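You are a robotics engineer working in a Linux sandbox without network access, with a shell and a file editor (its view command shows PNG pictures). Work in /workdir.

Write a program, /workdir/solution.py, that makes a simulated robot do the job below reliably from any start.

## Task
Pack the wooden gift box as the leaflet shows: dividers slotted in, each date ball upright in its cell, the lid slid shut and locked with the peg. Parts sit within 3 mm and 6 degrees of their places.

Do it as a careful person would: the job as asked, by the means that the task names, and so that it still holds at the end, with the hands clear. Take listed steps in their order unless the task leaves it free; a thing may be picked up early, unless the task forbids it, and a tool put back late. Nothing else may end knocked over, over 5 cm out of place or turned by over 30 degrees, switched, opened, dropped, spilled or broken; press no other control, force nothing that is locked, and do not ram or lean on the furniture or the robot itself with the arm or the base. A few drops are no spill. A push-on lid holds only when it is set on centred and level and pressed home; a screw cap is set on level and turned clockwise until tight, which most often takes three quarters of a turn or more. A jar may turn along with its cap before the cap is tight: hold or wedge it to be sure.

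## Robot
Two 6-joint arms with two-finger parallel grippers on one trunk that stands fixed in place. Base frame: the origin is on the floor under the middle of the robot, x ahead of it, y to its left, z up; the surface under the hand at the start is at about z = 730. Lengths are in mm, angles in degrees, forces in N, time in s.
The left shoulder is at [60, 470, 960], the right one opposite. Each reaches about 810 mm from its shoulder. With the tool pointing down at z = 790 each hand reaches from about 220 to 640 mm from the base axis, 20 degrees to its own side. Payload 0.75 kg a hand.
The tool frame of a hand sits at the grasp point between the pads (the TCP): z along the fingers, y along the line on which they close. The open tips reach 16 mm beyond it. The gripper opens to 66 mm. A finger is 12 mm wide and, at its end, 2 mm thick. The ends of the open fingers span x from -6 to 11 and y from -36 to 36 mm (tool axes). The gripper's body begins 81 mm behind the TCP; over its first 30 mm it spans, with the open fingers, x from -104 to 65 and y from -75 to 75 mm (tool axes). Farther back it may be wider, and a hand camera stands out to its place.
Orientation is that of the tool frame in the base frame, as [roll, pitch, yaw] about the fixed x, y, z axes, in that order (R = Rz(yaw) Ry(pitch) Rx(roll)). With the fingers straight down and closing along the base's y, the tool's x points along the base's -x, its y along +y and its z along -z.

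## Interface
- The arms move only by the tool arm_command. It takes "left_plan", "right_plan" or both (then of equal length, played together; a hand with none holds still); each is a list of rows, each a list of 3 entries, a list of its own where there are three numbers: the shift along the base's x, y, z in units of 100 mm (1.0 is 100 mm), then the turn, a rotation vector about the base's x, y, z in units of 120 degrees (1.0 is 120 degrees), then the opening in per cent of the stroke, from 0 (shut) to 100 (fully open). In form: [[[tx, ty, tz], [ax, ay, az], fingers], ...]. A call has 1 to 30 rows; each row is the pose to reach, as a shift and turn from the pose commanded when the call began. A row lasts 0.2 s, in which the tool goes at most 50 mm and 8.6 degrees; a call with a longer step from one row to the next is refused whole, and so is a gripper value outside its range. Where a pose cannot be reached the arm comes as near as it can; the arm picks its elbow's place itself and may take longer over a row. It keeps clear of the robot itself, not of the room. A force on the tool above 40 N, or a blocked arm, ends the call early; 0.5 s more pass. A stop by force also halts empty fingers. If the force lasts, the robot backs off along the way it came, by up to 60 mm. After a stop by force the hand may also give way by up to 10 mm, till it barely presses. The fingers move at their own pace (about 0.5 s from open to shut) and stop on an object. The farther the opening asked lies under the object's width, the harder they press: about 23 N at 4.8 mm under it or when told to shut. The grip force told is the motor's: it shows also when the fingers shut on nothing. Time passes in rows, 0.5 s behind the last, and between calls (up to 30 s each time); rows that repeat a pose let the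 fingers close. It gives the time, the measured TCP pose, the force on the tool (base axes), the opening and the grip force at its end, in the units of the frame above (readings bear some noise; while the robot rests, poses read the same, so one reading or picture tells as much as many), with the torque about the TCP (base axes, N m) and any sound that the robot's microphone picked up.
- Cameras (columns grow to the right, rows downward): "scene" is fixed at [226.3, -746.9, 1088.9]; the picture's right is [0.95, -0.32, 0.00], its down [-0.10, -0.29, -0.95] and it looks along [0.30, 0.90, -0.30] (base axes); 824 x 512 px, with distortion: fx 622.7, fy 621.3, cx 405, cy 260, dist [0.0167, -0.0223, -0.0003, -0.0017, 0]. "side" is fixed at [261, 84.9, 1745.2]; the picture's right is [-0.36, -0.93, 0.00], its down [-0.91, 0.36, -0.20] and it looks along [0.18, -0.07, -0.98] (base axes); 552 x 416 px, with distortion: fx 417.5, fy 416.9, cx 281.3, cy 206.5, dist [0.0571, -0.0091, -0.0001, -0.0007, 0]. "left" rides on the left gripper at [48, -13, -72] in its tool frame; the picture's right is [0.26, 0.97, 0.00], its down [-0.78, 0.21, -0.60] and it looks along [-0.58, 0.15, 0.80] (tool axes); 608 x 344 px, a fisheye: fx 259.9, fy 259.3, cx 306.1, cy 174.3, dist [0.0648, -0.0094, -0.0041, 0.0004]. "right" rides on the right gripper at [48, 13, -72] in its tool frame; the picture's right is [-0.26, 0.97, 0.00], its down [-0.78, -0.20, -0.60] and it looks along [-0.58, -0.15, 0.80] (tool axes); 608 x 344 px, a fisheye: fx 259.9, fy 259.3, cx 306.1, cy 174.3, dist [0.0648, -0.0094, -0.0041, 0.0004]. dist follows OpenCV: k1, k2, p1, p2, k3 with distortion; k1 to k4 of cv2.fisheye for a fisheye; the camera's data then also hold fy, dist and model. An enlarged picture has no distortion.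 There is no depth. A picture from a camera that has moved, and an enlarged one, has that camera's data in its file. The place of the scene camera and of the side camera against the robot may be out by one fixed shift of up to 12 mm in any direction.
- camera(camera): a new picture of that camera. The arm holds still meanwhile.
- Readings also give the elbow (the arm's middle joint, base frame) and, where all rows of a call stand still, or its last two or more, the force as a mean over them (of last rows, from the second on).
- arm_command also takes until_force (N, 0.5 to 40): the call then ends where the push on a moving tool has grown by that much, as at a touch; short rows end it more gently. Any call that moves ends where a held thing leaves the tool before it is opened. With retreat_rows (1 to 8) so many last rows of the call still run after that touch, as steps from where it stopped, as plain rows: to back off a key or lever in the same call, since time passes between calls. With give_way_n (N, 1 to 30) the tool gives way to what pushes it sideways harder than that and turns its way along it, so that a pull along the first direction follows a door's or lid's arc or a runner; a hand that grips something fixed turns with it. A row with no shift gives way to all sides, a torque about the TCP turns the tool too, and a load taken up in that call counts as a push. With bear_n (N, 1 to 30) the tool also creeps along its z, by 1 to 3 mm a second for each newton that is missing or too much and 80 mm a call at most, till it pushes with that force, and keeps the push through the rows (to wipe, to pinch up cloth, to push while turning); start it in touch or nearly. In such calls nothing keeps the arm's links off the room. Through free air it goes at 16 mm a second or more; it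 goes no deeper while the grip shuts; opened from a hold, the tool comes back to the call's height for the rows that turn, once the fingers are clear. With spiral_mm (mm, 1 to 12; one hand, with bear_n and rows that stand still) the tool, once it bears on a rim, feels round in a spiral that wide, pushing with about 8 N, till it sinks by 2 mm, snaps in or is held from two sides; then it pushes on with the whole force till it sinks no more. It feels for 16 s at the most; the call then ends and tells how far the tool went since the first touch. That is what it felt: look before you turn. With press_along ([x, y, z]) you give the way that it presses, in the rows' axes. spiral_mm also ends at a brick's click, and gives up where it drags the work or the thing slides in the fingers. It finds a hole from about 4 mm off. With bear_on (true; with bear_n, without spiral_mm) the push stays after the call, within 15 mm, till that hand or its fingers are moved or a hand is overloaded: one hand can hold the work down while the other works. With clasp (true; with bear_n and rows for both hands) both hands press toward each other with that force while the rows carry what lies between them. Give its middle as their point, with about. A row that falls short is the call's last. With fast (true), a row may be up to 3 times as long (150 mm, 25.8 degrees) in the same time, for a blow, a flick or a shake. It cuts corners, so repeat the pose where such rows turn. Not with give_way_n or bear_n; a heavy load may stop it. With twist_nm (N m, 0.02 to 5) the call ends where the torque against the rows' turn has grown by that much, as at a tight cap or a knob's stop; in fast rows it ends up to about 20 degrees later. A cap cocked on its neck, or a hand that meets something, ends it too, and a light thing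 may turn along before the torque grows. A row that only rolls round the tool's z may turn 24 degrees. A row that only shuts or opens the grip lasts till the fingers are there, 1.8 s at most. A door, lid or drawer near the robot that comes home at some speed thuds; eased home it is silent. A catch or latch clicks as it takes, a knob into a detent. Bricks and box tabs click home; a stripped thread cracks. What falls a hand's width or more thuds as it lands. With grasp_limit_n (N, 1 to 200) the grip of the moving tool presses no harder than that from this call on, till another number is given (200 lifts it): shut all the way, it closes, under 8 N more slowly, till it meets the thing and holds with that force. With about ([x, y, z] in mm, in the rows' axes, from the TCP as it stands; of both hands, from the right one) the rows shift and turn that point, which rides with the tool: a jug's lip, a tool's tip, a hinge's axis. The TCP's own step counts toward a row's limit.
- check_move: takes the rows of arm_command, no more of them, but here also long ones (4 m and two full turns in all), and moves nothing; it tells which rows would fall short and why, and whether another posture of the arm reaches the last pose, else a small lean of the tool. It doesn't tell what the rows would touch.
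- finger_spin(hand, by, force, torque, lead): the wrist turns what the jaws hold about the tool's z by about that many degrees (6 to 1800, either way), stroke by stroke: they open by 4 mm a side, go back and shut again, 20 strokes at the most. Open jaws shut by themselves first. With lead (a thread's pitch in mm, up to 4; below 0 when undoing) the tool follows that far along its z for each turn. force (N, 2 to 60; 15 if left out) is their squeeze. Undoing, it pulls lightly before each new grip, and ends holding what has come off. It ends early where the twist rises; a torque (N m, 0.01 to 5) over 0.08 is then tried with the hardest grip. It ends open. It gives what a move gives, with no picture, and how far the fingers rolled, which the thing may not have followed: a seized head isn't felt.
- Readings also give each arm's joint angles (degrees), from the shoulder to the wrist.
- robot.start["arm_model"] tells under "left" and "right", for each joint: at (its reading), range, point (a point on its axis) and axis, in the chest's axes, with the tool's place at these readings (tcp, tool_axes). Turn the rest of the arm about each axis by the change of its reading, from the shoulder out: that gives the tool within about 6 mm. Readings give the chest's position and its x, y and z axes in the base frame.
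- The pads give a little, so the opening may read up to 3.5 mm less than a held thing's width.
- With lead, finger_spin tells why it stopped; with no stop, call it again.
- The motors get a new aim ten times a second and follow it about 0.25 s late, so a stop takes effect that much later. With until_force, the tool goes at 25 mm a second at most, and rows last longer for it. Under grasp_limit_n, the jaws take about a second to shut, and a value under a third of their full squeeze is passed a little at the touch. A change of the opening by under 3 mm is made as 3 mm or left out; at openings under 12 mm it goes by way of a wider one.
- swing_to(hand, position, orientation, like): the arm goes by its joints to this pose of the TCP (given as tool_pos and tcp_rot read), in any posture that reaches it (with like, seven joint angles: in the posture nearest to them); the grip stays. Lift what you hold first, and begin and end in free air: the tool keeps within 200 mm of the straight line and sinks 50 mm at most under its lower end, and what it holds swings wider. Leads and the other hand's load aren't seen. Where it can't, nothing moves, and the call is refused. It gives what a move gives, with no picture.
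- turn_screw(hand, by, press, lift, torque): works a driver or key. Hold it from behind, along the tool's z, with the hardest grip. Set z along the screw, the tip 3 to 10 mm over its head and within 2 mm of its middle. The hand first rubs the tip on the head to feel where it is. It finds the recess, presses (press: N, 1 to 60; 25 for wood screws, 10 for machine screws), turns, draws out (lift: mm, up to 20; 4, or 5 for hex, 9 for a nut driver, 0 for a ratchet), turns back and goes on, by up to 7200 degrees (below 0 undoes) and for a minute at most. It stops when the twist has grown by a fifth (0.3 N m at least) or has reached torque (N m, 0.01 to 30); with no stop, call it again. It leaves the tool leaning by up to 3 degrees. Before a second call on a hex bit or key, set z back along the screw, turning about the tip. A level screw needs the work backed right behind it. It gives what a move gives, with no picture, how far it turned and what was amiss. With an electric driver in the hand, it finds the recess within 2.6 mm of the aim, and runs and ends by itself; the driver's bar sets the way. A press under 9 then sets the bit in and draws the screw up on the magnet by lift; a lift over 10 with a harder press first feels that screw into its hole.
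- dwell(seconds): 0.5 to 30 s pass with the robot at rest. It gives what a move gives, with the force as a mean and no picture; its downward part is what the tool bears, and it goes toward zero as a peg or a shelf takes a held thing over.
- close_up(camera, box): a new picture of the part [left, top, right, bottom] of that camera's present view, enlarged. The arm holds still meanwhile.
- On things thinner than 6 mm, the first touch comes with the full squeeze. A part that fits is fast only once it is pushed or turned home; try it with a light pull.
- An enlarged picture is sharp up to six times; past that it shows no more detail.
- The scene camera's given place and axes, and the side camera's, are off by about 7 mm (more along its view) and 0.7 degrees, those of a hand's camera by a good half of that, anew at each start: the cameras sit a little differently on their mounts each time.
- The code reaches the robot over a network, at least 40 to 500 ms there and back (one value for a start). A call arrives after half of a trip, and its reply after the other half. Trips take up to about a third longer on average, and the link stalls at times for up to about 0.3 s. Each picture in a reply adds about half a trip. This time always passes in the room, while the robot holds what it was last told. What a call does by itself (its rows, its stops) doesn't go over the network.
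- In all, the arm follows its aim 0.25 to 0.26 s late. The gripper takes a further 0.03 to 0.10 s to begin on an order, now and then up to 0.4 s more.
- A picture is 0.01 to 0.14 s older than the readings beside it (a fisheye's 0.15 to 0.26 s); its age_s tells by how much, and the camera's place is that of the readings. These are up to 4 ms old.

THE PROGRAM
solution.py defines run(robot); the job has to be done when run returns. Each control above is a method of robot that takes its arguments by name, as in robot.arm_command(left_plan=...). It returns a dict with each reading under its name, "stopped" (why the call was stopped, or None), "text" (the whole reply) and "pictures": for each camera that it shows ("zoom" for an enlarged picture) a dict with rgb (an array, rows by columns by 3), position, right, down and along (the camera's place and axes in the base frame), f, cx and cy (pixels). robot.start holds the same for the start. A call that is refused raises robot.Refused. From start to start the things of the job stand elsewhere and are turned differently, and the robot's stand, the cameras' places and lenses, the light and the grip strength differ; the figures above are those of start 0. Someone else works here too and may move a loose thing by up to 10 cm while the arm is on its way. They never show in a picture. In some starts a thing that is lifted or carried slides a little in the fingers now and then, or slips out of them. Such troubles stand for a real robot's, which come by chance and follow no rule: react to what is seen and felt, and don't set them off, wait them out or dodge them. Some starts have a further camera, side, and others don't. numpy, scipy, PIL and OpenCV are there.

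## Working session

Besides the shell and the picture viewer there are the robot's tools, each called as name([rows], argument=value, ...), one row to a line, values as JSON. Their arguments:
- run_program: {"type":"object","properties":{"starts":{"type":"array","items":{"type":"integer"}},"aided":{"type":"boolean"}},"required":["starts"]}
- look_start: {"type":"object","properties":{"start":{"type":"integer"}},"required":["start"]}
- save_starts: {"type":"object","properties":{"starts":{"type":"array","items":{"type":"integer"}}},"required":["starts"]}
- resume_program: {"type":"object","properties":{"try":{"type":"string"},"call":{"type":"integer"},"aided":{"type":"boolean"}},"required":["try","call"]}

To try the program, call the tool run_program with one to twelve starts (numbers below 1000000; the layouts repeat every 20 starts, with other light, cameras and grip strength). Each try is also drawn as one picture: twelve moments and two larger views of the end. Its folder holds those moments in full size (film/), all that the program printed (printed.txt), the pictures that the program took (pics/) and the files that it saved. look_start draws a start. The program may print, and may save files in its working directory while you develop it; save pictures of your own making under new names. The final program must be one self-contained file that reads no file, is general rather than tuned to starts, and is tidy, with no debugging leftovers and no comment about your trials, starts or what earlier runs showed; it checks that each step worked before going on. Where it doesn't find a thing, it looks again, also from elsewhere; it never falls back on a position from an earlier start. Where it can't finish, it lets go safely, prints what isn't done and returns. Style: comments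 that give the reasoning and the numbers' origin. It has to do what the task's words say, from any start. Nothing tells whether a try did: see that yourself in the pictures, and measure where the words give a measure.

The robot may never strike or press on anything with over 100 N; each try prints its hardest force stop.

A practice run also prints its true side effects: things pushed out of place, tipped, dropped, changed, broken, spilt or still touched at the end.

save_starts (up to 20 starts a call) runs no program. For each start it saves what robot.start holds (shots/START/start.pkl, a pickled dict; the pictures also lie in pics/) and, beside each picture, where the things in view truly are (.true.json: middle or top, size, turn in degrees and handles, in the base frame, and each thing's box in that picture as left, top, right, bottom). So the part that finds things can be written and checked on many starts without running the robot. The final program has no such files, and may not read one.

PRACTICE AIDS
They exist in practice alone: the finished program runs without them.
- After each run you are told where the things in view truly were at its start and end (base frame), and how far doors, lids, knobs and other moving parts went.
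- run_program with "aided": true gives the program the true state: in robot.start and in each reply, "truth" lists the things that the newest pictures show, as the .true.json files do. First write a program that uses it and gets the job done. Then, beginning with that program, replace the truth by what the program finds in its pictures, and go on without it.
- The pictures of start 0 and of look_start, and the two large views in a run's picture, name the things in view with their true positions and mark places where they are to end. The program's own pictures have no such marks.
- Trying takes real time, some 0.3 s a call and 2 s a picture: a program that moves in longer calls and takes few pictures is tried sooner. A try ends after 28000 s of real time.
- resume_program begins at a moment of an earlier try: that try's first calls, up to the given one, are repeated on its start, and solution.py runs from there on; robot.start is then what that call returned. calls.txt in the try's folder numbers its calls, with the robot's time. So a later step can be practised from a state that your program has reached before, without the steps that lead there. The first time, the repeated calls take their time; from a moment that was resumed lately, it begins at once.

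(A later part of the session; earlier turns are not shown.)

resume_program(try="034_start45", call=120, aided=true)

```text
start 45: the program ran to its end; ended at 287 s after 75 calls; force stops 0; side effects: none; picture: runs/035_start45/film.png
truly, at the start (base frame, mm): wooden gift box middle [537.0, 49.0, 757.0], turned -80.0 degrees; long divider middle [411.0, 308.0, 752.0], turned -88.0 degrees; short divider middle [347.0, 306.0, 752.0], turned -88.0 degrees; long divider middle [443.0, 309.0, 752.0], turned -88.0 degrees; short divider middle [379.0, 307.0, 752.0], turned -88.0 degrees; coconut date ball middle [445.0, -146.0, 756.0], turned -93.0 degrees; coconut date ball middle [442.0, -216.0, 756.0], turned -93.0 degrees; coconut date ball middle [439.0, -286.0, 756.0], turned -93.0 degrees; pistachio date ball middle [520.0, -150.0, 756.0], turned -93.0 degrees; pistachio date ball middle [517.0, -220.0, 756.0], turned -93.0 degrees; pistachio date ball middle [514.0, -290.0, 756.0], turned -93.0 degrees; cocoa date ball middle [595.0, -153.0, 756.0], turned -93.0 degrees; cocoa date ball middle [592.0, -223.0, 756.0], turned -93.0 degrees; cocoa date ball middle [588.0, -293.0, 756.0], turned -93.0 degrees; sliding window lid middle [562.0, 313.0, 757.0], turned -88.0 degrees; brass peg middle [373.0, -298.0, 760.0], turned -93.0 degrees
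truly, at the end (base frame, mm): wooden gift box middle [375.0, 40.0, 757.0], turned -88.0 degrees; long divider middle [402.0, 39.0, 748.0], turned -88.0 degrees; short divider middle [376.0, 8.0, 748.0], turned 2.0 degrees; long divider middle [349.0, 37.0, 748.0], turned -88.0 degrees; short divider middle [374.0, 67.0, 748.0], turned 2.0 degrees; coconut date ball middle [445.0, -146.0, 756.0], turned -93.0 degrees; coconut date ball middle [442.0, -216.0, 756.0], turned -93.0 degrees; coconut date ball middle [439.0, -286.0, 756.0], turned -93.0 degrees; pistachio date ball middle [520.0, -150.0, 756.0], turned -93.0 degrees; pistachio date ball middle [517.0, -220.0, 756.0], turned -93.0 degrees; pistachio date ball middle [514.0, -290.0, 756.0], turned -93.0 degrees; cocoa date ball middle [595.0, -153.0, 756.0], turned -93.0 degrees; cocoa date ball middle [592.0, -223.0, 756.0], turned -93.0 degrees; cocoa date ball middle [588.0, -293.0, 756.0], turned -93.0 degrees; sliding window lid middle [561.0, 313.0, 757.0], turned -88.0 degrees; brass peg middle [373.0, -298.0, 760.0], turned -93.0 degrees
```

```bash
cd /workdir && cat runs/035_start45/printed.txt; grep -v '  move' runs/035_start45/log.txt | cut -c1-190 | head -90
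```

```text
120 STEP 4 a short divider t=0
123 #0 fit_divider<find_dividers short_divider 0.98 232 [-0.  -0.4  0.8  0.   0.   0.3] @ [356.4 303.  740.8]
123 #1 fit_divider<find_dividers short_divider 0.99 233 [-1. -0.  2.  0. -0.  0.] @ [356.4 301.  742.8]
123 #2 fit_divider<find_dividers short_divider 0.87 190 [ 0.   0.8 -0.3  1.1 -0.   0.3] @ [388.2 299.  739.7]
123 #3 fit_divider<find_dividers short_divider 0.95 214 [-0.4 -0.1 -0.8  0.1 -0.  -0. ] @ [388.2 301.7 738.9]
123 #4 fit_divider<find_dividers short_divider 0.26 47 [-0.   2.  -0.1  0.   0.   0.3] @ [489.  291.  739.9]
123 #5 fit_divider<find_dividers short_divider 0.35 61 [ 2.8  0.4  0.7 -0.   0.1 -0. ] @ [488.5 305.8 740.6]
125 #6 fit_divider<find short_divider 0.94 128 [ 0.   0.  -0.1 -0.4  0.  -0.1] @ [356.4 301.  742.7]
125 #7 fit_divider<find short_divider 0.99 133 [ 1.4  0.  -1.1  0.2 -0.   0. ] @ [356.4 304.5 741.6]
127 #8 take<grip_divider short_divider 1.00 106 [-0.8  0.   1.  -0.1  0.1  0.1] @ [356.4 303.6 741. ]
132 #9 take<grip_divider short_divider 0.94 176 [ 0.5  0.5  0.1  0.2 -0.  -0. ] @ [355.8 304.2 741.1]
133 grip left 0 -> 2.2 30.0
136 #10 see_held_divider<lower_divider box 0.86 867 [-0.   0.1 -0.2  0.  -0.1  0.3] @ [379.5  30.6 729.8]
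136 #11 see_held_divider<lower_divider short_divider 0.93 54 [ 0.  -0.  -0.2 -0.1 -0.1 -0.1] @ [378.    2.9 796.3]
137 #12 see_held_divider<lower_divider box 0.81 1102 [ 2.5 -0.9 -0.4 -0.1 -0.2 -0.2] @ [382.   29.7 729.3]
137 #13 see_held_divider<lower_divider short_divider 0.82 159 [-3.4  0.  -0.9 -0.  -0.3 -0. ] @ [383.3   0.8 795. ]
142 #14 see_held_divider<lower_divider box 0.84 565 [-0.7 -0.1 -0.2 -0.   0.   0.1] @ [378.8  30.4 729.6]
142 #15 see_held_divider<lower_divider short_divider 0.97 56 [ 0.1 -0.1  0.  -0.   0.  -0. ] @ [379.7   1.7 762.6]
143 #16 see_held_divider<lower_divider box 0.83 1020 [ 3.1 -0.9 -0.3  0.  -0.2 -0.2] @ [382.   29.6 729.3]
143 #17 see_held_divider<lower_divider short_divider 0.83 119 [ 0.  -0.  -0.5 -0.   0.1  0. ] @ [382.7   0.8 761.9]
145 #18 see_held_divider<line_up_divider box 0.84 506 [ 0.1  0.1  0.2 -0.   0.  -0. ] @ [378.9  30.5 729.8]
145 #19 see_held_divider<line_up_divider short_divider 0.98 55 [ 0.1 -0.   0.2  0.1 -0.  -0. ] @ [380.2   1.2 763.2]
146 #20 see_held_divider<line_up_divider box 0.82 1089 [ 3.2 -1.1 -0.6 -0.  -0.2 -0.2] @ [382.1  29.5 729.2]
146 #21 see_held_divider<line_up_divider short_divider 0.90 101 [ 0.1 -0.  -0.4 -0.   0.2  0. ] @ [383.1   0.2 762.2]
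147 grip left 12 -> 11.8 0.0
148 grip left 0 -> 0.0 23.1
149 grip left 12 -> 11.8 0.1
152 #22 see_divider<add_divider box 0.81 1496 [ 0.5 -0.2  0.4 -0.4 -0.3 -0.3] @ [379.4  30.4 730.4]
152 #23 see_divider<add_divider short_divider 0.96 52 [ 0.1  0.1 -0.7 -0.2 -0.2 -0. ] @ [379.7   0.8 735.9]
152 STEP 5 a short divider t=231
155 #24 fit_divider<find_dividers short_divider 0.90 208 [ 0.   0.6 -0.7  1.1 -0.   0.3] @ [388.4 299.  739.3]
155 #25 fit_divider<find_dividers short_divider 0.96 227 [ 0.4 -0.  -0.5  0.1  0.  -0. ] @ [388.4 301.4 738.7]
155 #26 fit_divider<find_dividers short_divider 0.27 47 [-0.   1.9 -0.1  0.   0.   0.4] @ [489.1 291.  739.9]
155 #27 fit_divider<find_dividers short_divider 0.34 59 [ 1.7  0.4  0.7  0.   0.  -0. ] @ [488.6 305.7 740.6]
157 #28 fit_divider<find short_divider 0.99 132 [ 0.   0.2 -0.5 -0.9 -0.  -0. ] @ [388.2 301.4 738.3]
157 #29 fit_divider<find short_divider 1.00 135 [ 0.  -0.3  0.6 -0.9  0.1 -0. ] @ [388.5 302.5 738.8]
159 #30 take<grip_divider short_divider 0.97 161 [1.  0.6 0.6 0.6 0.1 0. ] @ [387.9 303.5 740.6]
162 #31 take<grip_divider short_divider 0.98 168 [-0.1 -0.1 -0.4 -0.1  0.  -0.1] @ [388.  303.4 740.2]
163 grip left 0 -> 2.2 30.2
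166 #32 see_held_divider<lower_divider box 0.91 993 [-0.5  0.5  0.  -0.5 -0.2  0.1] @ [378.9  30.9 730. ]
166 #33 see_held_divider<lower_divider short_divider 0.93 54 [ 0.   0.3 -0.2  0.  -0.1 -0. ] @ [377.5  62.  798.3]
167 #34 see_held_divider<lower_divider box 0.83 1769 [ 0.7 -2.5 -1.  -0.1 -0.1  0. ] @ [379.6  28.4 729. ]
167 #35 see_held_divider<lower_divider short_divider 0.93 251 [-1.9  0.  -2.5  0.  -0.3  0. ] @ [380.   58.3 794.9]
171 #36 see_held_divider<lower_divider box 0.90 762 [ 0.1  0.1  0.2  0.   0.  -0. ] @ [379.1  31.  730.2]
171 #37 see_held_divider<lower_divider short_divider 0.93 53 [-0.1 -0.1  0.6  0.2 -0.2 -0. ] @ [380.1  59.6 764.6]
172 #38 see_held_divider<lower_divider box 0.85 1321 [ 0.5 -2.7 -1.5 -0.2 -0.1  0.1] @ [379.5  28.3 728.7]
172 #39 see_held_divider<lower_divider short_divider 0.88 133 [ 0.5  0.  -0.6 -0.   0.1 -0. ] @ [380.2  57.  762.6]
175 #40 see_held_divider<lower_divider box 0.88 744 [-0.3  0.1 -0.2  0.  -0.   0. ] @ [378.8  31.  730. ]
175 #41 see_held_divider<lower_divider short_divider 0.93 52 [-0.1 -0.   0.3  0.1 -0.1 -0. ] @ [379.   61.4 764.1]
176 #42 see_held_divider<lower_divider box 0.86 1343 [ 0.6 -2.7 -1.3 -0.2 -0.1  0. ] @ [379.5  28.3 728.7]
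176 #43 see_held_divider<lower_divider short_divider 0.89 132 [ 0.1  0.  -0.3 -0.   0.1 -0. ] @ [379.7  58.5 762.6]
179 #44 see_held_divider<lower_divider box 0.90 745 [-0.  -0.2  0.1  0.  -0.  -0. ] @ [378.8  30.8 730.2]
179 #45 see_held_divider<lower_divider short_divider 0.91 52 [-0.1 -0.   0.2  0.1 -0.1 -0. ] @ [378.6  60.9 764.2]
180 #46 see_held_divider<lower_divider box 0.86 1339 [ 0.6 -2.6 -1.5 -0.2 -0.1  0. ] @ [379.4  28.3 728.7]
180 #47 see_held_divider<lower_divider short_divider 0.87 132 [ 0.1  0.  -0.3 -0.   0.  -0. ] @ [379.1  58.2 762.5]
182 #48 see_held_divider<line_up_divider box 0.91 729 [ 0.  -0.   0.1  0.   0.   0. ] @ [378.8  30.8 730.3]
182 #49 see_held_divider<line_up_divider short_divider 0.97 56 [-0.2  0.   0.2  0.1 -0.1  0. ] @ [378.8  60.7 764. ]
183 #50 see_held_divider<line_up_divider box 0.86 1318 [ 0.5 -2.5 -1.6 -0.2 -0.1  0. ] @ [379.4  28.3 728.6]
183 #51 see_held_divider<line_up_divider short_divider 0.88 94 [ 0.7 -0.   0.2 -0.  -0.   0. ] @ [378.6  58.1 762.7]
185 #52 see_held_divider<line_up_divider box 0.90 724 [ 0.  -0.2  0.   0.   0.   0. ] @ [378.8  30.6 730.3]
185 #53 see_held_divider<line_up_divider short_divider 0.95 56 [-0.  0. -0.  0.  0.  0.] @ [377.9  60.4 764.2]
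186 #54 see_held_divider<line_up_divider box 0.86 1317 [ 0.5 -2.4 -1.7 -0.2 -0.1 -0. ] @ [379.3  28.3 728.6]
186 #55 see_held_divider<line_up_divider short_divider 0.85 97 [-0. -0. -0. -0. -0.  0.] @ [378.5  57.9 762.6]
187 grip left 12 -> 11.8 0.0
188 grip left 0 -> 0.0 23.2
189 grip left 12 -> 11.8 0.1
192 #56 see_divider<add_divider box 0.84 1720 [-0.1  0.9  0.1 -0.2 -0.1 -0.2] @ [378.8  31.6 730.1]
192 #57 see_divider<add_divider short_divider 0.94 72 [ 0.1  0.1 -0.9  0.  -0.3  0. ] @ [378.4  61.  735.1]
195 TRUTHS [('wooden gift box', [375.0, 40.0, 757.0], -88.0, 0), ('long divider', [402.0, 39.0, 748.0], -88.0, 0), ('short divider', [376.0, 8.0, 748.0], 2.0, 0), ('long divider', [349.0, 37
195 RESULT box [375.0, 40.0] 2.0 coco+1-3 10.5,-8.8,4 | coco+1-4 5.0,-19.7,4 | coco+1-6 -0.4,28.5,4 | coco+4-3 1.1,-21.1,4 | coco+4-5 -4.3,27.1,4 | coco+4-6 -10.8,16.3,4 | lid 195.4,263.3,-2
```

```bash
cd /workdir && awk '/STEP 19/{f=1} f' runs/034_start48/log.txt | cut -c1-200 | head -70
```

```text
603 STEP 19 the peg t=857
604   move r move<search [ 370. -300.  890.] by 300.0 miss [3.8 1.2 5.6] F [5.  1.9 1.5]
605 #464 find_round<find peg 0.96 70 [-1.1 -0.1 -0.3  0.  -0.  -0. ] @ [ 365.4 -317.6  739.7]
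605 #465 find_round<find peg 0.09 7 [-2.2  0.1 -0.1  0.  -0.  -0. ] @ [421.3 -99.9 739.9]
606   move r move<take [ 364.5 -319.5  832.1] by 67.4 miss [2.7 0.4 1.5] F [ 2.1  0.7 -1.7]
607 #466 take<take_peg peg 0.79 79 [-0.   0.8 -0.5  0.2  0.1  0. ] @ [ 365.3 -316.8  739.1]
608   move r move<take [ 364.5 -318.9  786.6] by 47.1 miss [1.8 0.3 0.2] F [ 2.6 -0.3 -1.2]
609   move r settle<take [ 364.6 -318.9  786.3] by 1.9 miss [-0.1  0.3  0.5] F [ 0.5 -0.5 -1.5]
610 #467 take<take_peg peg 0.88 98 [ 0.5  0.6  0.7 -0.  -0.1  0. ] @ [ 365.8 -316.2  739.8]
611 grip right 0 -> 12.8 25.8
612   move r move<rise [ 365.  -319.1  856.6] by 70.0 miss [ 0.9 -0.1  1.4] F [ 4.4  2.2 -2.2]
613 #468 take_peg<lock peg 1.00 73 [ 0.   0.2  0.3  2.1 -0.4  0. ] @ [ 366.9 -316.1  811.5]
614   move r move<carry [320.6 123.7 876.4] by 445.6 miss [-1.2 -1.3 -4.4] F [2.4 4.9 0.7]
615   move r move<settle [320.6 123.7 866.4] by 5.8 miss [-1.1 -1.2 -3.3] F [ -6.9 -16.   -0.8]
616   move r settle<lock [320.7 123.8 864. ] by 1.9 miss [ 0.3  0.5 -0.1] F [-3.3 -8.6 -1.4]
617   move r move<carry [320.6 123.7 854.4] by 9.5 miss [-0.4  0.1 -1.2] F [ 0.3  3.  -1.2]
618 #469 look<lock lid 0.84 285 [-0.9  0.4  0.4 -0.2 -0.  -0.2] @ [374.3  27.8 730.2]
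618 #470 lock<<module> peg's_hole 0.57 40 [ 0.1  0.7  0.   0.  -0.   0. ] @ [320.7 126.4 790. ]
618 #471 lock<<module> peg's_hole 0.57 40 [ 0.1  0.7  0.   0.  -0.   0. ] @ [320.7 126.4 790. ]
619   move r move<carry [320.1 125.4 843.6] by 9.8 miss [ 1.4 -1.3 -1.9] F [1.7 3.4 0.9]
620 #472 look<measure lid 0.91 301 [-0.1  0.3 -0.4 -0.1 -0.   0.1] @ [374.3  28.1 729.9]
620 #473 measure<lock peg 0.69 50 [ 0.2  0.1 -0.3 -0.2 -0.1 -0. ] @ [322.4 125.  794.7]
620 #474 measure<lock peg 0.71 51 [ 0.6  0.6 -1.1 -0.7  0.3 -0. ] @ [322.9 125.5 793.9]
621   move r settle<lock [319.5 125.6 842. ] by 2.5 miss [ 1.4 -1.2 -0.1] F [ -6.6 -14.5  -0.4]
622 #475 look<measure lid 0.88 292 [ 0.1 -0.1  0.  -0.1 -0.   0. ] @ [374.3  28.  729.9]
622 #476 measure<lock peg 0.68 48 [ 0.2  0.  -0.2 -0.2 -0.2 -0. ] @ [321.9 125.3 795. ]
622 #477 measure<lock peg 0.68 49 [ 0.4  0.3 -0.6 -0.5 -0.1 -0. ] @ [322.1 125.6 794.6]
623   move r settle<lock [319.5 125.7 842.1] by 1.9 miss [1.5 0.7 3.6] F [ -4.5 -13.    2.2]
624 #478 look<measure lid 0.86 281 [ 0.  -0.2  0.1 -0.2 -0.1 -0.1] @ [374.3  27.8 730. ]
624 #479 measure<lock peg 0.64 45 [ 0.1  0.  -0.2  0.   0.  -0. ] @ [321.9 127.5 798.9]
624 #480 measure<lock peg 0.67 48 [ 0.3  0.3 -0.6 -0.2  0.1 -0. ] @ [322.2 127.8 798.5]
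625   move r settle<lock [319.7 125.3 845.1] by 1.8 miss [0.5 1.2 1.8] F [-1.5 -5.7  0.9]
626 #481 look<measure lid 0.81 272 [-0.2  0.6  0.2 -0.1 -0.1 -0.2] @ [374.2  28.4 730.2]
626 #482 measure<lock peg 0.67 47 [ 0.2 -0.1 -0.2 -0.2 -0.2  0. ] @ [321.  127.5 800.1]
626 #483 measure<lock peg 0.69 49 [ 0.5  0.2 -0.6 -0.5  0.  -0. ] @ [321.3 127.8 799.6]
627   move r move<settle [320.  126.3 842.7] by 4.2 miss [0.4 0.4 0.6] F [-0.9 -4.1  0.2]
628 #484 look<measure lid 0.87 286 [ 0.1 -0.5 -0.4 -0.1 -0.   0.2] @ [374.3  27.9 729.8]
628 #485 measure<lock peg 0.66 46 [ 0.2 -0.1 -0.1 -0.2 -0.2 -0. ] @ [321.3 127.7 796.5]
628 #486 measure<lock peg 0.70 50 [ 0.4  0.1 -0.5 -0.4 -0.1 -0. ] @ [321.5 127.9 796.2]
629   move r settle<lock [319.8 125.5 842.6] by 1.5 miss [0.9 0.6 1.6] F [-1.6 -1.   1.1]
630 #487 look<measure lid 0.87 289 [ 0.5  0.4  0.1 -0.  -0.1  0.1] @ [374.8  28.3 729.9]
630 #488 measure<lock peg 0.70 50 [ 0.2 -0.1 -0.2 -0.3 -0.2 -0. ] @ [321.6 127.  797.4]
630 #489 measure<lock peg 0.70 51 [ 0.4  0.1 -0.5 -0.5 -0.2 -0. ] @ [321.8 127.1 797.1]
631   move r settle<lock [320.  125.9 843.9] by 0.8 miss [0.4 0.7 0.4] F [ -7.7 -17.8  -0.7]
632   move r move<lock [320.4 126.5 828.8] by 15.6 miss [0.5 1.5 0.7] F [4.6 8.8 0.8]
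633 #490 look<measure lid 0.91 300 [-0.9  1.   0.2 -0.1  0.  -0.3] @ [373.9  29.3 730.1]
633 #491 measure<lock peg 0.63 32 [ 0.3 -0.1 -0.1 -0.2 -0.4 -0. ] @ [322.  128.9 782.9]
633 #492 measure<lock peg 0.67 34 [ 0.5  0.  -0.1 -0.1 -1.  -0. ] @ [322.2 129.1 782.9]
634   move r move<lock [320.8 126.  829.5] by 2.0 miss [ 0.3  2.2 -1.5] F [ 5.  12.7  0.1]
635 grip right 24 -> 23.8 0.0
636   move r move<rise [321.  128.  857.9] by 30.0 miss [ 0.9 -0.6 -7.4] F [ 4.   8.  -2.3]
637 #493 look<lock lid 0.91 299 [ 0.  -0.4  0.4 -0.1  0.   0.1] @ [373.9  28.8 730.5]
637 #494 lock<<module> peg 0.27 19 [ 0.1 -0.1  1.9  0.1  0.1 -0. ] @ [320.9 128.  765.9]
637 #495 lock<<module> peg 0.61 43 [ 0.8  0.6  8.8 -1.   0.7 -0. ] @ [321.6 128.7 772.8]
638   move r move<rise [322.  127.4 890.6] by 40.0 miss [-1.1  0.6 -5.4] F [-1.9 -4.  -3.3]
638 PRINT Trouble with the peg: the peg isn't home.
639 TRUTHS [('wooden gift box', [376.0, 31.0, 757.0], -90.0, 0), ('long divider', [350.0, 28.0, 748.0], -90.0, 0), ('short divider', [377.0, -1.0, 748.0], 1.0, 0), ('long divider', [403.0, 28.0, 748.0
640 grip left 66.0 -> 65.9 0.0
641 grip right 31.8 -> 31.8 0.0
644   move l move<search [400. 138. 910.] by 212.0 miss [-0.5  0.9 -2.6] F [ 1.5 -1.6 -0.6]
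645 #496 find<search box 0.77 1390 [ 1.2  0.3 -0.5  0.  -0.1  0. ] @ [376.5  27.7 729.3]
646 grip left 66.0 -> 65.9 0.1
647 grip right 39.8 -> 39.8 0.0
650   move r move<search [ 370. -300.  890.] by 78.2 miss [2.9 2.3 4.5] F [ 7.5  5.5 -0.1]
651 #497 find_round<find peg 0.10 8 [-2.6  0.4 -0.1 -0.  -0.  -0. ] @ [419.4 -99.6 739.9]
652   move r move<search [ 420. -250.  880.] by 68.6 miss [-0.9 -0.   1.7] F [-6.2 -4.1 -1.9]
653 #498 find_round<find peg 0.28 17 [ 5.7  4.1  0.4 -0.   0.  -0. ] @ [454.7 -86.9 740.4]
653 #499 find_round<find peg 0.10 10 [ 0.4  5.6  0.3 -0.   0.   0. ] @ [399.9 -86.9 740.3]
653 #500 find_round<find peg 0.07 7 [ 3.1 -1.8 -0.   0.   0.   0. ] @ [435.6 -94.3 740. ]
653 #501 find_round<find peg 0.10 10 [ 1.   5.6  0.3 -0.   0.   0. ] @ [384.  -86.9 740.3]
```

```bash
cd /workdir && for r in 034_start47 034_start49 034_start52; do awk '/STEP 19/{f=1} f' runs/$r/log.txt | cut -c1-170 | tail -12 | head -10; done
```

```text
593   move r move<lock [325.1 127.1 825.8] by 17.9 miss [ 0.1 -0.6 -3.1] F [-2.7 -6.4  0.9]
594 #446 look<measure lid 0.85 264 [-0.1  0.3 -0.2 -0.2  0.1 -0. ] @ [378.6  28.  729.1]
594 #447 measure<lock peg 0.72 33 [ 0.2 -0.1  0.1  0.4  0.3  0. ] @ [325.8 127.2 776.1]
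594 #448 measure<lock peg 0.73 32 [ 0.4  0.2  0.5  1.3 -0.5  0. ] @ [325.9 127.5 776.5]
595   move r move<lock [325.2 124.5 822.7] by 2.0 miss [-0.6  0.7 -3.4] F [ 5.7 13.  -2. ]
596 grip right 24 -> 24.3 0.1
597   move r move<rise [324.4 124.4 848.5] by 30.0 miss [ 0.  -1.  -9.4] F [ 6.9 17.9 -2. ]
598 #449 look<lock lid 0.86 277 [-0.5 -0.7  0.1 -0.2  0.   0.2] @ [378.1  27.3 729.2]
598 #450 lock<<module> peg 0.79 55 [ 0.1  0.  -2.  -0.1  0.1 -0. ] @ [324.8 126.6 760.8]
599   move r move<rise [324.5 123.5 879.1] by 40.0 miss [-0.2 -1.9 -8.2] F [ 8.2 22.  -2.3]
651   move r settle<lock [323.9 111.9 840.2] by 1.1 miss [-0.5 -1.  -0.6] F [-4.2 -6.8 -1.7]
652   move r move<lock [323.4 110.9 827.1] by 12.5 miss [ 0.3 -0.6 -0.4] F [-2.2 -3.7 -1.6]
653 #496 look<measure lid 0.82 265 [-0.2  0.   0.8  0.  -0.1  0.3] @ [377.6  14.2 730.3]
653 #497 measure<lock peg 0.89 40 [-0.3 -0.3 -0.6  0.5 -0.2 -0. ] @ [323.8 110.7 779.9]
654   move r move<lock [323.7 108.3 826.7] by 2.0 miss [-1.3  0.2 -4.3] F [ 5.9 14.1 -1.5]
655 grip right 24 -> 23.5 0.0
656   move r move<rise [322.5 108.5 852.3] by 30.0 miss [-0.1 -1.9 -7.3] F [ 9.  19.3 -2.1]
657 #498 look<lock lid 0.89 303 [-0.5 -0.9 -0.2 -0.  -0.1  0.2] @ [377.1  13.4 730.1]
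657 #499 lock<<module> peg 0.87 61 [ 0.2  0.  -3.1 -0.1  0.4 -0. ] @ [324.1 112.3 761.2]
658   move r move<rise [322.4 106.6 885. ] by 40.0 miss [-0.6 -0.5 -2.4] F [-3.  -5.3 -3.3]
621   move r move<lock [324.2 125.1 828.9] by 12.9 miss [-0.1 -0.6  2.9] F [-4.4 -9.9  1.8]
622 #467 look<measure lid 0.84 276 [-0.4  0.2  0.  -0.  -0.1  0.2] @ [378.7  27.9 730.4]
622 #468 measure<lock peg 0.77 43 [ 0.2  0.1 -0.2 -0.2 -0.2 -0. ] @ [324.9 125.3 784.8]
623   move r move<lock [324.2 122.5 831.7] by 2.0 miss [-1.1 -0.4 -5.1] F [-0.5  0.4 -4.1]
624 grip right 24 -> 24.5 0.0
625   move r move<rise [322.9 121.9 856.6] by 30.0 miss [-0.5 -0.9 -6.4] F [ 6.7 16.  -1.5]
626 #469 look<lock lid 0.89 300 [-0.1 -0.3 -0.2 -0.  -0.  -0.1] @ [378.6  27.6 730.2]
626 #470 lock<<module> peg 0.51 36 [ 0.4 -0.3 -2.4  0.5  0.7 -0. ] @ [324.7 125.8 761.9]
626 #471 lock<<module> peg 0.71 50 [ 0.7 -1.1 -0.9  1.3  0.1  0. ] @ [325.  125.  763.3]
627   move r move<rise [322.4 120.9 890.2] by 40.0 miss [-0.6 -1.2 -3.9] F [ 0.4  2.6 -4.2]
```

```bash
cd /workdir && for d in runs/0{1,2,3}*; do [ -f $d/log.txt ] && grep -H -E "PRINT Trouble|PRINT Not" $d/log.txt | sed 's/runs\///; s/\/log.txt//' | cut -c1-150; done | grep -v "^01[0-7]" | awk -F: '{k=$1; if(c[k]++<3) print}' | head -90
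```

```text
018_start3:357 PRINT Trouble with a pistachio ball: the pistachio ball isn't seen where it should be.
018_start3:376 PRINT Trouble with a pistachio ball: no pistachio ball is to be seen.
018_start3:394 PRINT Trouble with a pistachio ball: no pistachio ball is to be seen.
018_start5:160 PRINT Trouble with a coconut ball: the right arm doesn't reach [ 431. -295.  767.].
018_start5:404 PRINT Trouble with a cocoa ball: the cocoa ball isn't seen where it should be.
018_start5:430 PRINT Trouble with a cocoa ball: the right arm was stopped: stopped in row 3 (right hand): the held thing left the tool; the commanded 
019_start0:113 PRINT Trouble with a short divider: the fingers didn't get the short divider.
019_start0:137 PRINT Trouble with a short divider: the fingers didn't get the short divider.
019_start0:463 PRINT Trouble with a cocoa ball: the right arm was stopped: stopped in row 7 (right hand): the held thing left the tool; the commanded 
019_start3:415 PRINT Trouble with a cocoa ball: the cocoa ball isn't seen where it should be.
019_start3:435 PRINT Trouble with a cocoa ball: the cocoa ball isn't seen where it should be.
019_start3:455 PRINT Trouble with a cocoa ball: the cocoa ball isn't seen where it should be.
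019_start5:162 PRINT Trouble with a coconut ball: the right arm doesn't reach [ 432. -295.  768.].
019_start5:477 PRINT Trouble with the lid: the lid isn't seen where it should be.
019_start5:501 PRINT Trouble with the lid: the lid isn't seen where it should be.
019_start9:98 PRINT Trouble with a short divider: the short divider isn't seen where it should be.
019_start9:113 PRINT Trouble with a short divider: the short divider isn't seen where it should be.
019_start9:128 PRINT Trouble with a short divider: the short divider isn't seen where it should be.
020_start5:496 PRINT Trouble with entering the lid: the left arm was stopped: stopped in row 7 (left hand): the held thing left the tool; the commande
020_start5:514 PRINT Trouble with entering the lid: no lid is to be seen.
020_start5:530 PRINT Trouble with entering the lid: no lid is to be seen.
021_start5:535 PRINT Trouble with the peg: the right arm doesn't reach [329. 125. 908.].
021_start5:551 PRINT Trouble with the peg: no peg is to be seen.
021_start5:567 PRINT Trouble with the peg: no peg is to be seen.
022_start0:535 PRINT Trouble with entering the lid: the box isn't seen where it should be.
023_start10:62 PRINT Trouble with a long divider: the divider isn't home.
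023_start10:94 PRINT Trouble with a long divider: the long divider isn't seen where it should be.
023_start10:133 PRINT Trouble with a long divider: the long divider isn't seen where it should be.
023_start11:185 PRINT Trouble with a coconut ball: the coconut ball isn't seen where it should be.
023_start13:63 PRINT Trouble with a long divider: the divider isn't home.
023_start13:98 PRINT Trouble with a long divider: the long divider isn't seen where it should be.
023_start13:129 PRINT Trouble with a long divider: row 1 steps farther than a row can; nothing moved.
023_start2:346 PRINT Trouble with a cocoa ball: the cocoa ball isn't seen where it should be.
023_start4:5 PRINT Trouble with finding the box: the box isn't seen well.
023_start4:15 PRINT Trouble with finding the box: the box isn't seen well.
023_start4:144 PRINT Trouble with a short divider: the divider isn't home.
023_start7:208 PRINT Trouble with a short divider: the divider doesn't drop into its slots.
023_start7:239 PRINT Trouble with a short divider: the short divider isn't seen where it should be.
023_start7:262 PRINT Trouble with a short divider: the short divider isn't seen where it should be.
024_start10:255 PRINT Trouble with a pistachio ball: the pistachio ball isn't seen where it should be.
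024_start13:136 PRINT Trouble with a short divider: the divider doesn't go down between the walls.
024_start15:185 PRINT Trouble with a coconut ball: the right arm was stopped: stopped in row 7 (right hand): the held thing left the tool; the command
024_start16:251 PRINT Trouble with a coconut ball: the right arm was stopped: stopped in row 6 (right hand): the held thing left the tool; the command
024_start17:287 PRINT Trouble with a pistachio ball: the pistachio ball isn't seen where it should be.
024_start18:22 PRINT Trouble with fetching the box: the box isn't seen where it should be.
024_start18:391 PRINT Trouble with a cocoa ball: the cocoa ball doesn't stand between the fingers.
024_start18:497 PRINT Trouble with entering the lid: the lid doesn't stand between the fingers.
024_start20:267 PRINT Trouble with a coconut ball: the coconut ball isn't seen where it should be.
024_start20:502 PRINT Trouble with entering the lid: the left arm was stopped: stopped in row 6 (left hand): the held thing left the tool; the command
024_start4:166 PRINT Trouble with a short divider: the box turns along with the divider.
024_start4:192 PRINT Trouble with a short divider: the box turns along with the divider.
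024_start4:396 PRINT Trouble with a pistachio ball: the pistachio ball isn't seen where it should be.
028_start21:114 PRINT Trouble with a short divider: the box isn't seen where it should be.
028_start21:462 PRINT Trouble with a cocoa ball: the cocoa ball doesn't stand between the fingers.
028_start24:507 PRINT Trouble with shutting the lid: the lid isn't seen in its grooves.
028_start24:520 PRINT Trouble with shutting the lid: the lid isn't seen in its grooves.
028_start24:533 PRINT Trouble with shutting the lid: the lid isn't seen in its grooves.
028_start25:179 PRINT Trouble with a short divider: the divider doesn't drop into its slots.
028_start25:219 PRINT Trouble with a short divider: the short divider isn't seen where it should be.
028_start25:301 PRINT Trouble with a short divider: the divider doesn't drop into its slots.
028_start29:198 PRINT Trouble with a coconut ball: the coconut ball isn't seen where it should be.
028_start30:447 PRINT Trouble with a cocoa ball: the cocoa ball doesn't stand between the fingers.
028_start32:534 PRINT Trouble with entering the lid: the fingers didn't get the lid.
028_start32:555 PRINT Trouble with entering the lid: the fingers didn't get the lid.
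030_start33:69 PRINT Trouble with a long divider: the left arm was stopped: stopped in row 3 (left hand): the held thing left the tool; the commanded 
030_start33:126 PRINT Trouble with a long divider: the divider doesn't line up with its slots.
030_start33:156 PRINT Trouble with a long divider: the long divider isn't seen where it should be.
030_start35:291 PRINT Trouble with a coconut ball: the coconut ball doesn't stand between the fingers.
030_start36:122 PRINT Trouble with a short divider: the divider doesn't line up with its slots.
030_start36:165 PRINT Trouble with a short divider: the divider doesn't line up with its slots.
030_start36:205 PRINT Trouble with a short divider: the divider doesn't line up with its slots.
030_start38:317 PRINT Trouble with a pistachio ball: the pistachio ball isn't seen where it should be.
030_start42:89 PRINT Trouble with a long divider: the long divider isn't seen where it should be.
030_start43:62 PRINT Trouble with a long divider: the box isn't seen where it should be.
030_start44:189 PRINT Trouble with a short divider: the box isn't seen where it should be.
030_start44:228 PRINT Trouble with a short divider: the box isn't seen where it should be.
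030_start44:345 PRINT Trouble with a coconut ball: the coconut ball isn't seen where it should be.
034_start33:22 PRINT Trouble with fetching the box: the box isn't seen where it should be.
034_start43:211 PRINT Trouble with a coconut ball: the coconut ball isn't seen where it should be.
034_start45:199 PRINT Trouble with a short divider: the short divider isn't seen where it should be.
034_start45:216 PRINT Trouble with a short divider: the short divider isn't seen where it should be.
034_start45:231 PRINT Trouble with a short divider: the short divider isn't seen in the box.
034_start46:251 PRINT Trouble with a coconut ball: the coconut ball doesn't stand between the fingers.
034_start48:404 PRINT Trouble with a cocoa ball: the cocoa ball isn't seen where it should be.
034_start48:638 PRINT Trouble with the peg: the peg isn't home.
034_start48:655 PRINT Trouble with the peg: no peg is to be seen.
034_start49:364 PRINT Trouble with a pistachio ball: the right arm was stopped: the pistachio ball has slipped out.
034_start49:406 PRINT Trouble with a cocoa ball: the cocoa ball isn't seen where it should be.
034_start50:355 PRINT Trouble with a pistachio ball: the right arm was stopped: the pistachio ball has slipped out.
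034_start51:402 PRINT Trouble with a cocoa ball: the cocoa ball doesn't stand between the fingers.
```

```bash
cd /workdir && for f in $(grep -l -E "left the tool|slipped" runs/0{18,19,2,3}*/log.txt); do echo "== $f"; grep -n -B3 -m1 -E "STOP.*left the tool|PRINT.*slipped" $f | cut -c1-200; done 2>/dev/null | head -80
```

```text
== runs/018_start5/log.txt
597-428 grip right 0 -> 22.1 3.6
598-429 #291 look<set_ball_down box 0.79 115 [-0.7  2.   2.  -0.2  0.6 -0. ] @ [378.2  29.7 729.9]
599-429 #292 set_ball_down<add_ball cocoa_ball 0.57 16 [-0.   1.6 -0.1 -0.   0.   0. ] @ [320.9  29.5 735. ]
600:430 STOP arm_command stopped in row 3 (right hand): the held thing left the tool; the commanded pose is now the measured one
== runs/019_start0/log.txt
621-460   move r move<take [ 569.  -150.3  767.7] by 43.8 miss [-0.1  0.3 -0.2] F [-0.5 -0.5 -2.4]
622-461 #289 take<take_ball cocoa_ball 0.76 61 [-0.   0.6 -0.5  0.   0.   0. ] @ [ 568.9 -148.7  739.6]
623-462 grip right 0 -> 33.5 2.2
624:463 STOP arm_command stopped in row 7 (right hand): the held thing left the tool; the commanded pose is now the measured one
== runs/020_start5/log.txt
30-493   move l move<carry [372.9 300.  802.5] by 24.7 miss [ 0.2 -1.5 -0.2] F [-0.7 -0.5 -3.9]
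31-494 #16 measure<steer box 0.87 1319 [-0.1 -0.1 -0.2 -0.1  0.2 -0. ] @ [376.9  30.7 727.8]
32-494 #17 measure<steer lid 0.76 351 [ 0.2 -1.9 -2.6 -1.3 -0.2  0.2] @ [372.1 197.9 726.5]
33:495 STOP arm_command stopped in row 7 (left hand): the held thing left the tool; the commanded pose is now the measured one
== runs/024_start15/log.txt
249-182   move r settle<take [ 415.8 -300.7  768.8] by 2.7 miss [ 0.2 -0.5  0. ] F [-3.2  0.2 -2.2]
250-183 #121 take<take_ball coconut_ball 0.62 50 [ 1.2  0.5 -0.9  0.   0.   0. ] @ [ 416.8 -297.2  740.3]
251-184 grip right 0 -> 32.2 3.5
252:185 STOP arm_command stopped in row 7 (right hand): the held thing left the tool; the commanded pose is now the measured one
== runs/024_start16/log.txt
355-248   move r move<settle [ 436.6 -138.5  770.2] by 1.5 miss [-0.7  0.1  0.9] F [-4.3 -3.5 -0.6]
356-249 #182 take<take_ball coconut_ball 0.67 49 [-0.   0.4 -2.3  0.  -0.   0. ] @ [ 432.1 -142.2  741.7]
357-250 grip right 0 -> 31.1 3.2
358:251 STOP arm_command stopped in row 6 (right hand): the held thing left the tool; the commanded pose is now the measured one
== runs/024_start20/log.txt
702-499   move l settle<take [548.  400.6 775.5] by 2.4 miss [-0.3 -0.1 -0.3] F [ 8.9 -1.1 -0.9]
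703-500 #347 take<take_lid lid 0.77 46 [0.  0.3 0.3 0.  0.  0. ] @ [553.6 303.4 708.2]
704-501 grip left 0 -> 13.3 32.9
705:502 STOP arm_command stopped in row 6 (left hand): the held thing left the tool; the commanded pose is now the measured one
== runs/030_start33/log.txt
92-66   move l settle<line_up [404.2  34.8 791.5] by 1.0 miss [-0.8 -0.   0.3] F [-3.7  3.6 -0.3]
93-67 #49 measure<line_up box 0.80 225 [-0.2  0.2  0.  -0.4 -0.8 -0.1] @ [375.8  36.9 730. ]
94-67 #50 measure<line_up long_divider 0.79 56 [ 0.1  0.3  0.3  0.3 -0.1  0.2] @ [400.8  39.5 765.1]
95:68 STOP arm_command stopped in row 3 (left hand): the held thing left the tool; the commanded pose is now the measured one
== runs/034_start49/log.txt
541-361   move r settle<take [ 509.  -143.9  770.1] by 1.9 miss [-0.3 -0.1 -0.4] F [-5.6 -4.  -0.5]
542-362 #305 take<take_ball pistachio_ball 0.75 61 [ 0.8 -0.3 -1.   0.  -0.  -0. ] @ [ 510.4 -141.9  740.7]
543-363 grip right 0 -> 32.4 4.2
544:364 STOP arm_command stopped in row 7 (right hand): the held thing left the tool; the commanded pose is now the measured one
== runs/034_start50/log.txt
516-352 grip right 0 -> 32.6 2.6
517-353   move r move<rise [ 526.4 -138.1  828.1] by 58.0 miss [-0.3 -0.9  0.4] F [-2.7 -2.5 -2. ]
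518-354 #284 take_ball<add_ball pistachio_ball 0.78 42 [ 0.3 -0.7 -0.4  0.   0.  -0. ] @ [ 527.1 -136.8  798.8]
519:355 STOP arm_command stopped in row 9 (right hand): the held thing left the tool; the commanded pose is now the measured one
```

```bash
cd /workdir && for f in runs/0{23,24,28,30,34}*/log.txt; do grep -B3 -E "PRINT.*(ball|divider|lid|peg) isn't seen where" $f | grep -E " #" | tail -1 | sed "s|^|$f |" | cut -c6-150; done; grep -E "TRUTHS" runs/030_start33/log.txt | head -2 | cut -c1-600
```

```text
023_start10/log.txt 157 #97 measure<add_divider long_divider 0.07 4 [ 0.8 -1.1  0.6  0.2 -0.1 -0.2] @ [406.1  32.4 800.3]
023_start11/log.txt 185 #138 take<take_ball coconut_ball 0.07 6 [ 23.7 -11.7  10.1   0.    0.    0. ] @ [ 475.5 -229.5  750.1]
023_start13/log.txt 98 #68 measure<add_divider long_divider 0.50 28 [ 0.   1.9 -0.5 -0.  -0.  -0.1] @ [401.5  36.5 760.4]
023_start2/log.txt 346 #266 take<take_ball cocoa_ball 0.00 0 [-0. -0.  0. -0. -0.  0.] @ [ 585.9 -279.8  739.8]
023_start7/log.txt 262 #174 measure<add_divider short_divider 0.21 11 [-0.1 -2.2  0.9  0.1 -0.6 -1. ] @ [371.1  57.2 786.2]
024_start10/log.txt 255 #180 take<take_ball pistachio_ball 0.00 0 [-0.  0. -0. -0. -0.  0.] @ [ 523.2 -275.3  741. ]
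024_start17/log.txt 287 #200 take<take_ball pistachio_ball 0.00 0 [ 0. -0.  0.  0. -0.  0.] @ [ 497.3 -225.7  741.1]
024_start20/log.txt 267 #198 take<take_ball coconut_ball 0.14 12 [12.2 16.3  5.7  0.   0.  -0. ] @ [ 431.5 -137.2  744.9]
024_start4/log.txt 396 #279 take<take_ball pistachio_ball 0.00 0 [ 0.  0.  0. -0. -0. -0.] @ [ 503.2 -225.1  741. ]
028_start25/log.txt 355 #261 measure<drop_divider short_divider 0.72 28 [ 0.  -0.8 -0.6 -1.   0.7  0.5] @ [376.7  -3.4 765.2]
028_start29/log.txt 198 #137 take<take_ball coconut_ball 0.08 6 [16.5  2.3 15.2 -0.   0.   0. ] @ [ 457.4 -283.4  755.4]
030_start33/log.txt 207 #183 measure<line_up long_divider 0.47 35 [ 0.  -0.   0.1 -0.1  0.   0.1] @ [402.2  39.3 763. ]
030_start38/log.txt 317 #232 take<take_ball pistachio_ball 0.00 0 [ 0.  0. -0.  0. -0.  0.] @ [ 515.9 -155.8  740.6]
030_start42/log.txt 89 #64 measure<drop_divider long_divider 0.90 26 [ 0.9  0.  -0.4 -0.   0.3 -0. ] @ [347.7  31.7 798.2]
030_start44/log.txt 345 #248 take<take_ball coconut_ball 0.13 11 [11.5 16.5  5.4  0.   0.   0. ] @ [ 440.4 -141.1  744.4]
034_start43/log.txt 211 #214 take<take_ball coconut_ball 0.07 5 [15.7  1.6 19.  -0.   0.  -0. ] @ [ 461.5 -273.1  758.6]
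034_start45/log.txt 247 #206 take<grip_divider short_divider 0.42 74 [-0.5  9.1 -0.8 -0.1  0.  -0. ] @ [379.2   2.2 769.4]
034_start48/log.txt 711 #535 take<take_peg peg 0.19 18 [-2.6 -4.2  2.  -0.3  0.2 -0. ] @ [ 291.6 -119.3  742.1]
034_start49/log.txt 406 #326 take<take_ball cocoa_ball 0.00 0 [ 0.  0.  0.  0.  0. -0.] @ [ 589.6 -279.6  740.5]
034_start52/log.txt 190 #181 take<take_ball coconut_ball 0.08 6 [21.7  4.4 14.3 -0.   0.   0. ] @ [ 465.4 -278.3  753.6]
70 TRUTHS [('wooden gift box', [380.0, 36.0, 757.0], -90.0, 0), ('long divider', [407.0, 299.0, 752.0], -92.0, 0), ('short divider', [343.0, 300.0, 752.0], -92.0, 0), ('long divider', [407.0, 33.0, 748.0], -90.0, 0), ('short divider', [375.0, 300.0, 752.0], -92.0, 0), ('coconut date ball', [447.0, -157.0, 756.0], -86.0, 0), ('coconut date ball', [452.0, -227.0, 756.0], -86.0, 0), ('coconut date ball', [458.0, -297.0, 756.0], -86.0, 0), ('pistachio date ball', [522.0, -151.0, 756.0], -86.0, 0), ('pistachio date ball', [527.0, -221.0, 756.0], -86.0, 0), ('pistachio date ball', [533.0, -291.0, 75
127 TRUTHS [('wooden gift box', [380.0, 38.0, 757.0], -89.0, 0), ('long divider', [404.0, 36.0, 778.0], -64.0, 0), ('short divider', [344.0, 300.0, 752.0], -92.0, 0), ('long divider', [406.0, 35.0, 748.0], -89.0, 0), ('short divider', [376.0, 299.0, 752.0], -92.0, 0), ('coconut date ball', [447.0, -157.0, 756.0], -86.0, 0), ('coconut date ball', [452.0, -227.0, 756.0], -86.0, 0), ('coconut date ball', [458.0, -297.0, 756.0], -86.0, 0), ('pistachio date ball', [522.0, -151.0, 756.0], -86.0, 0), ('pistachio date ball', [527.0, -221.0, 756.0], -86.0, 0), ('pistachio date ball', [533.0, -291.0, 75
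```

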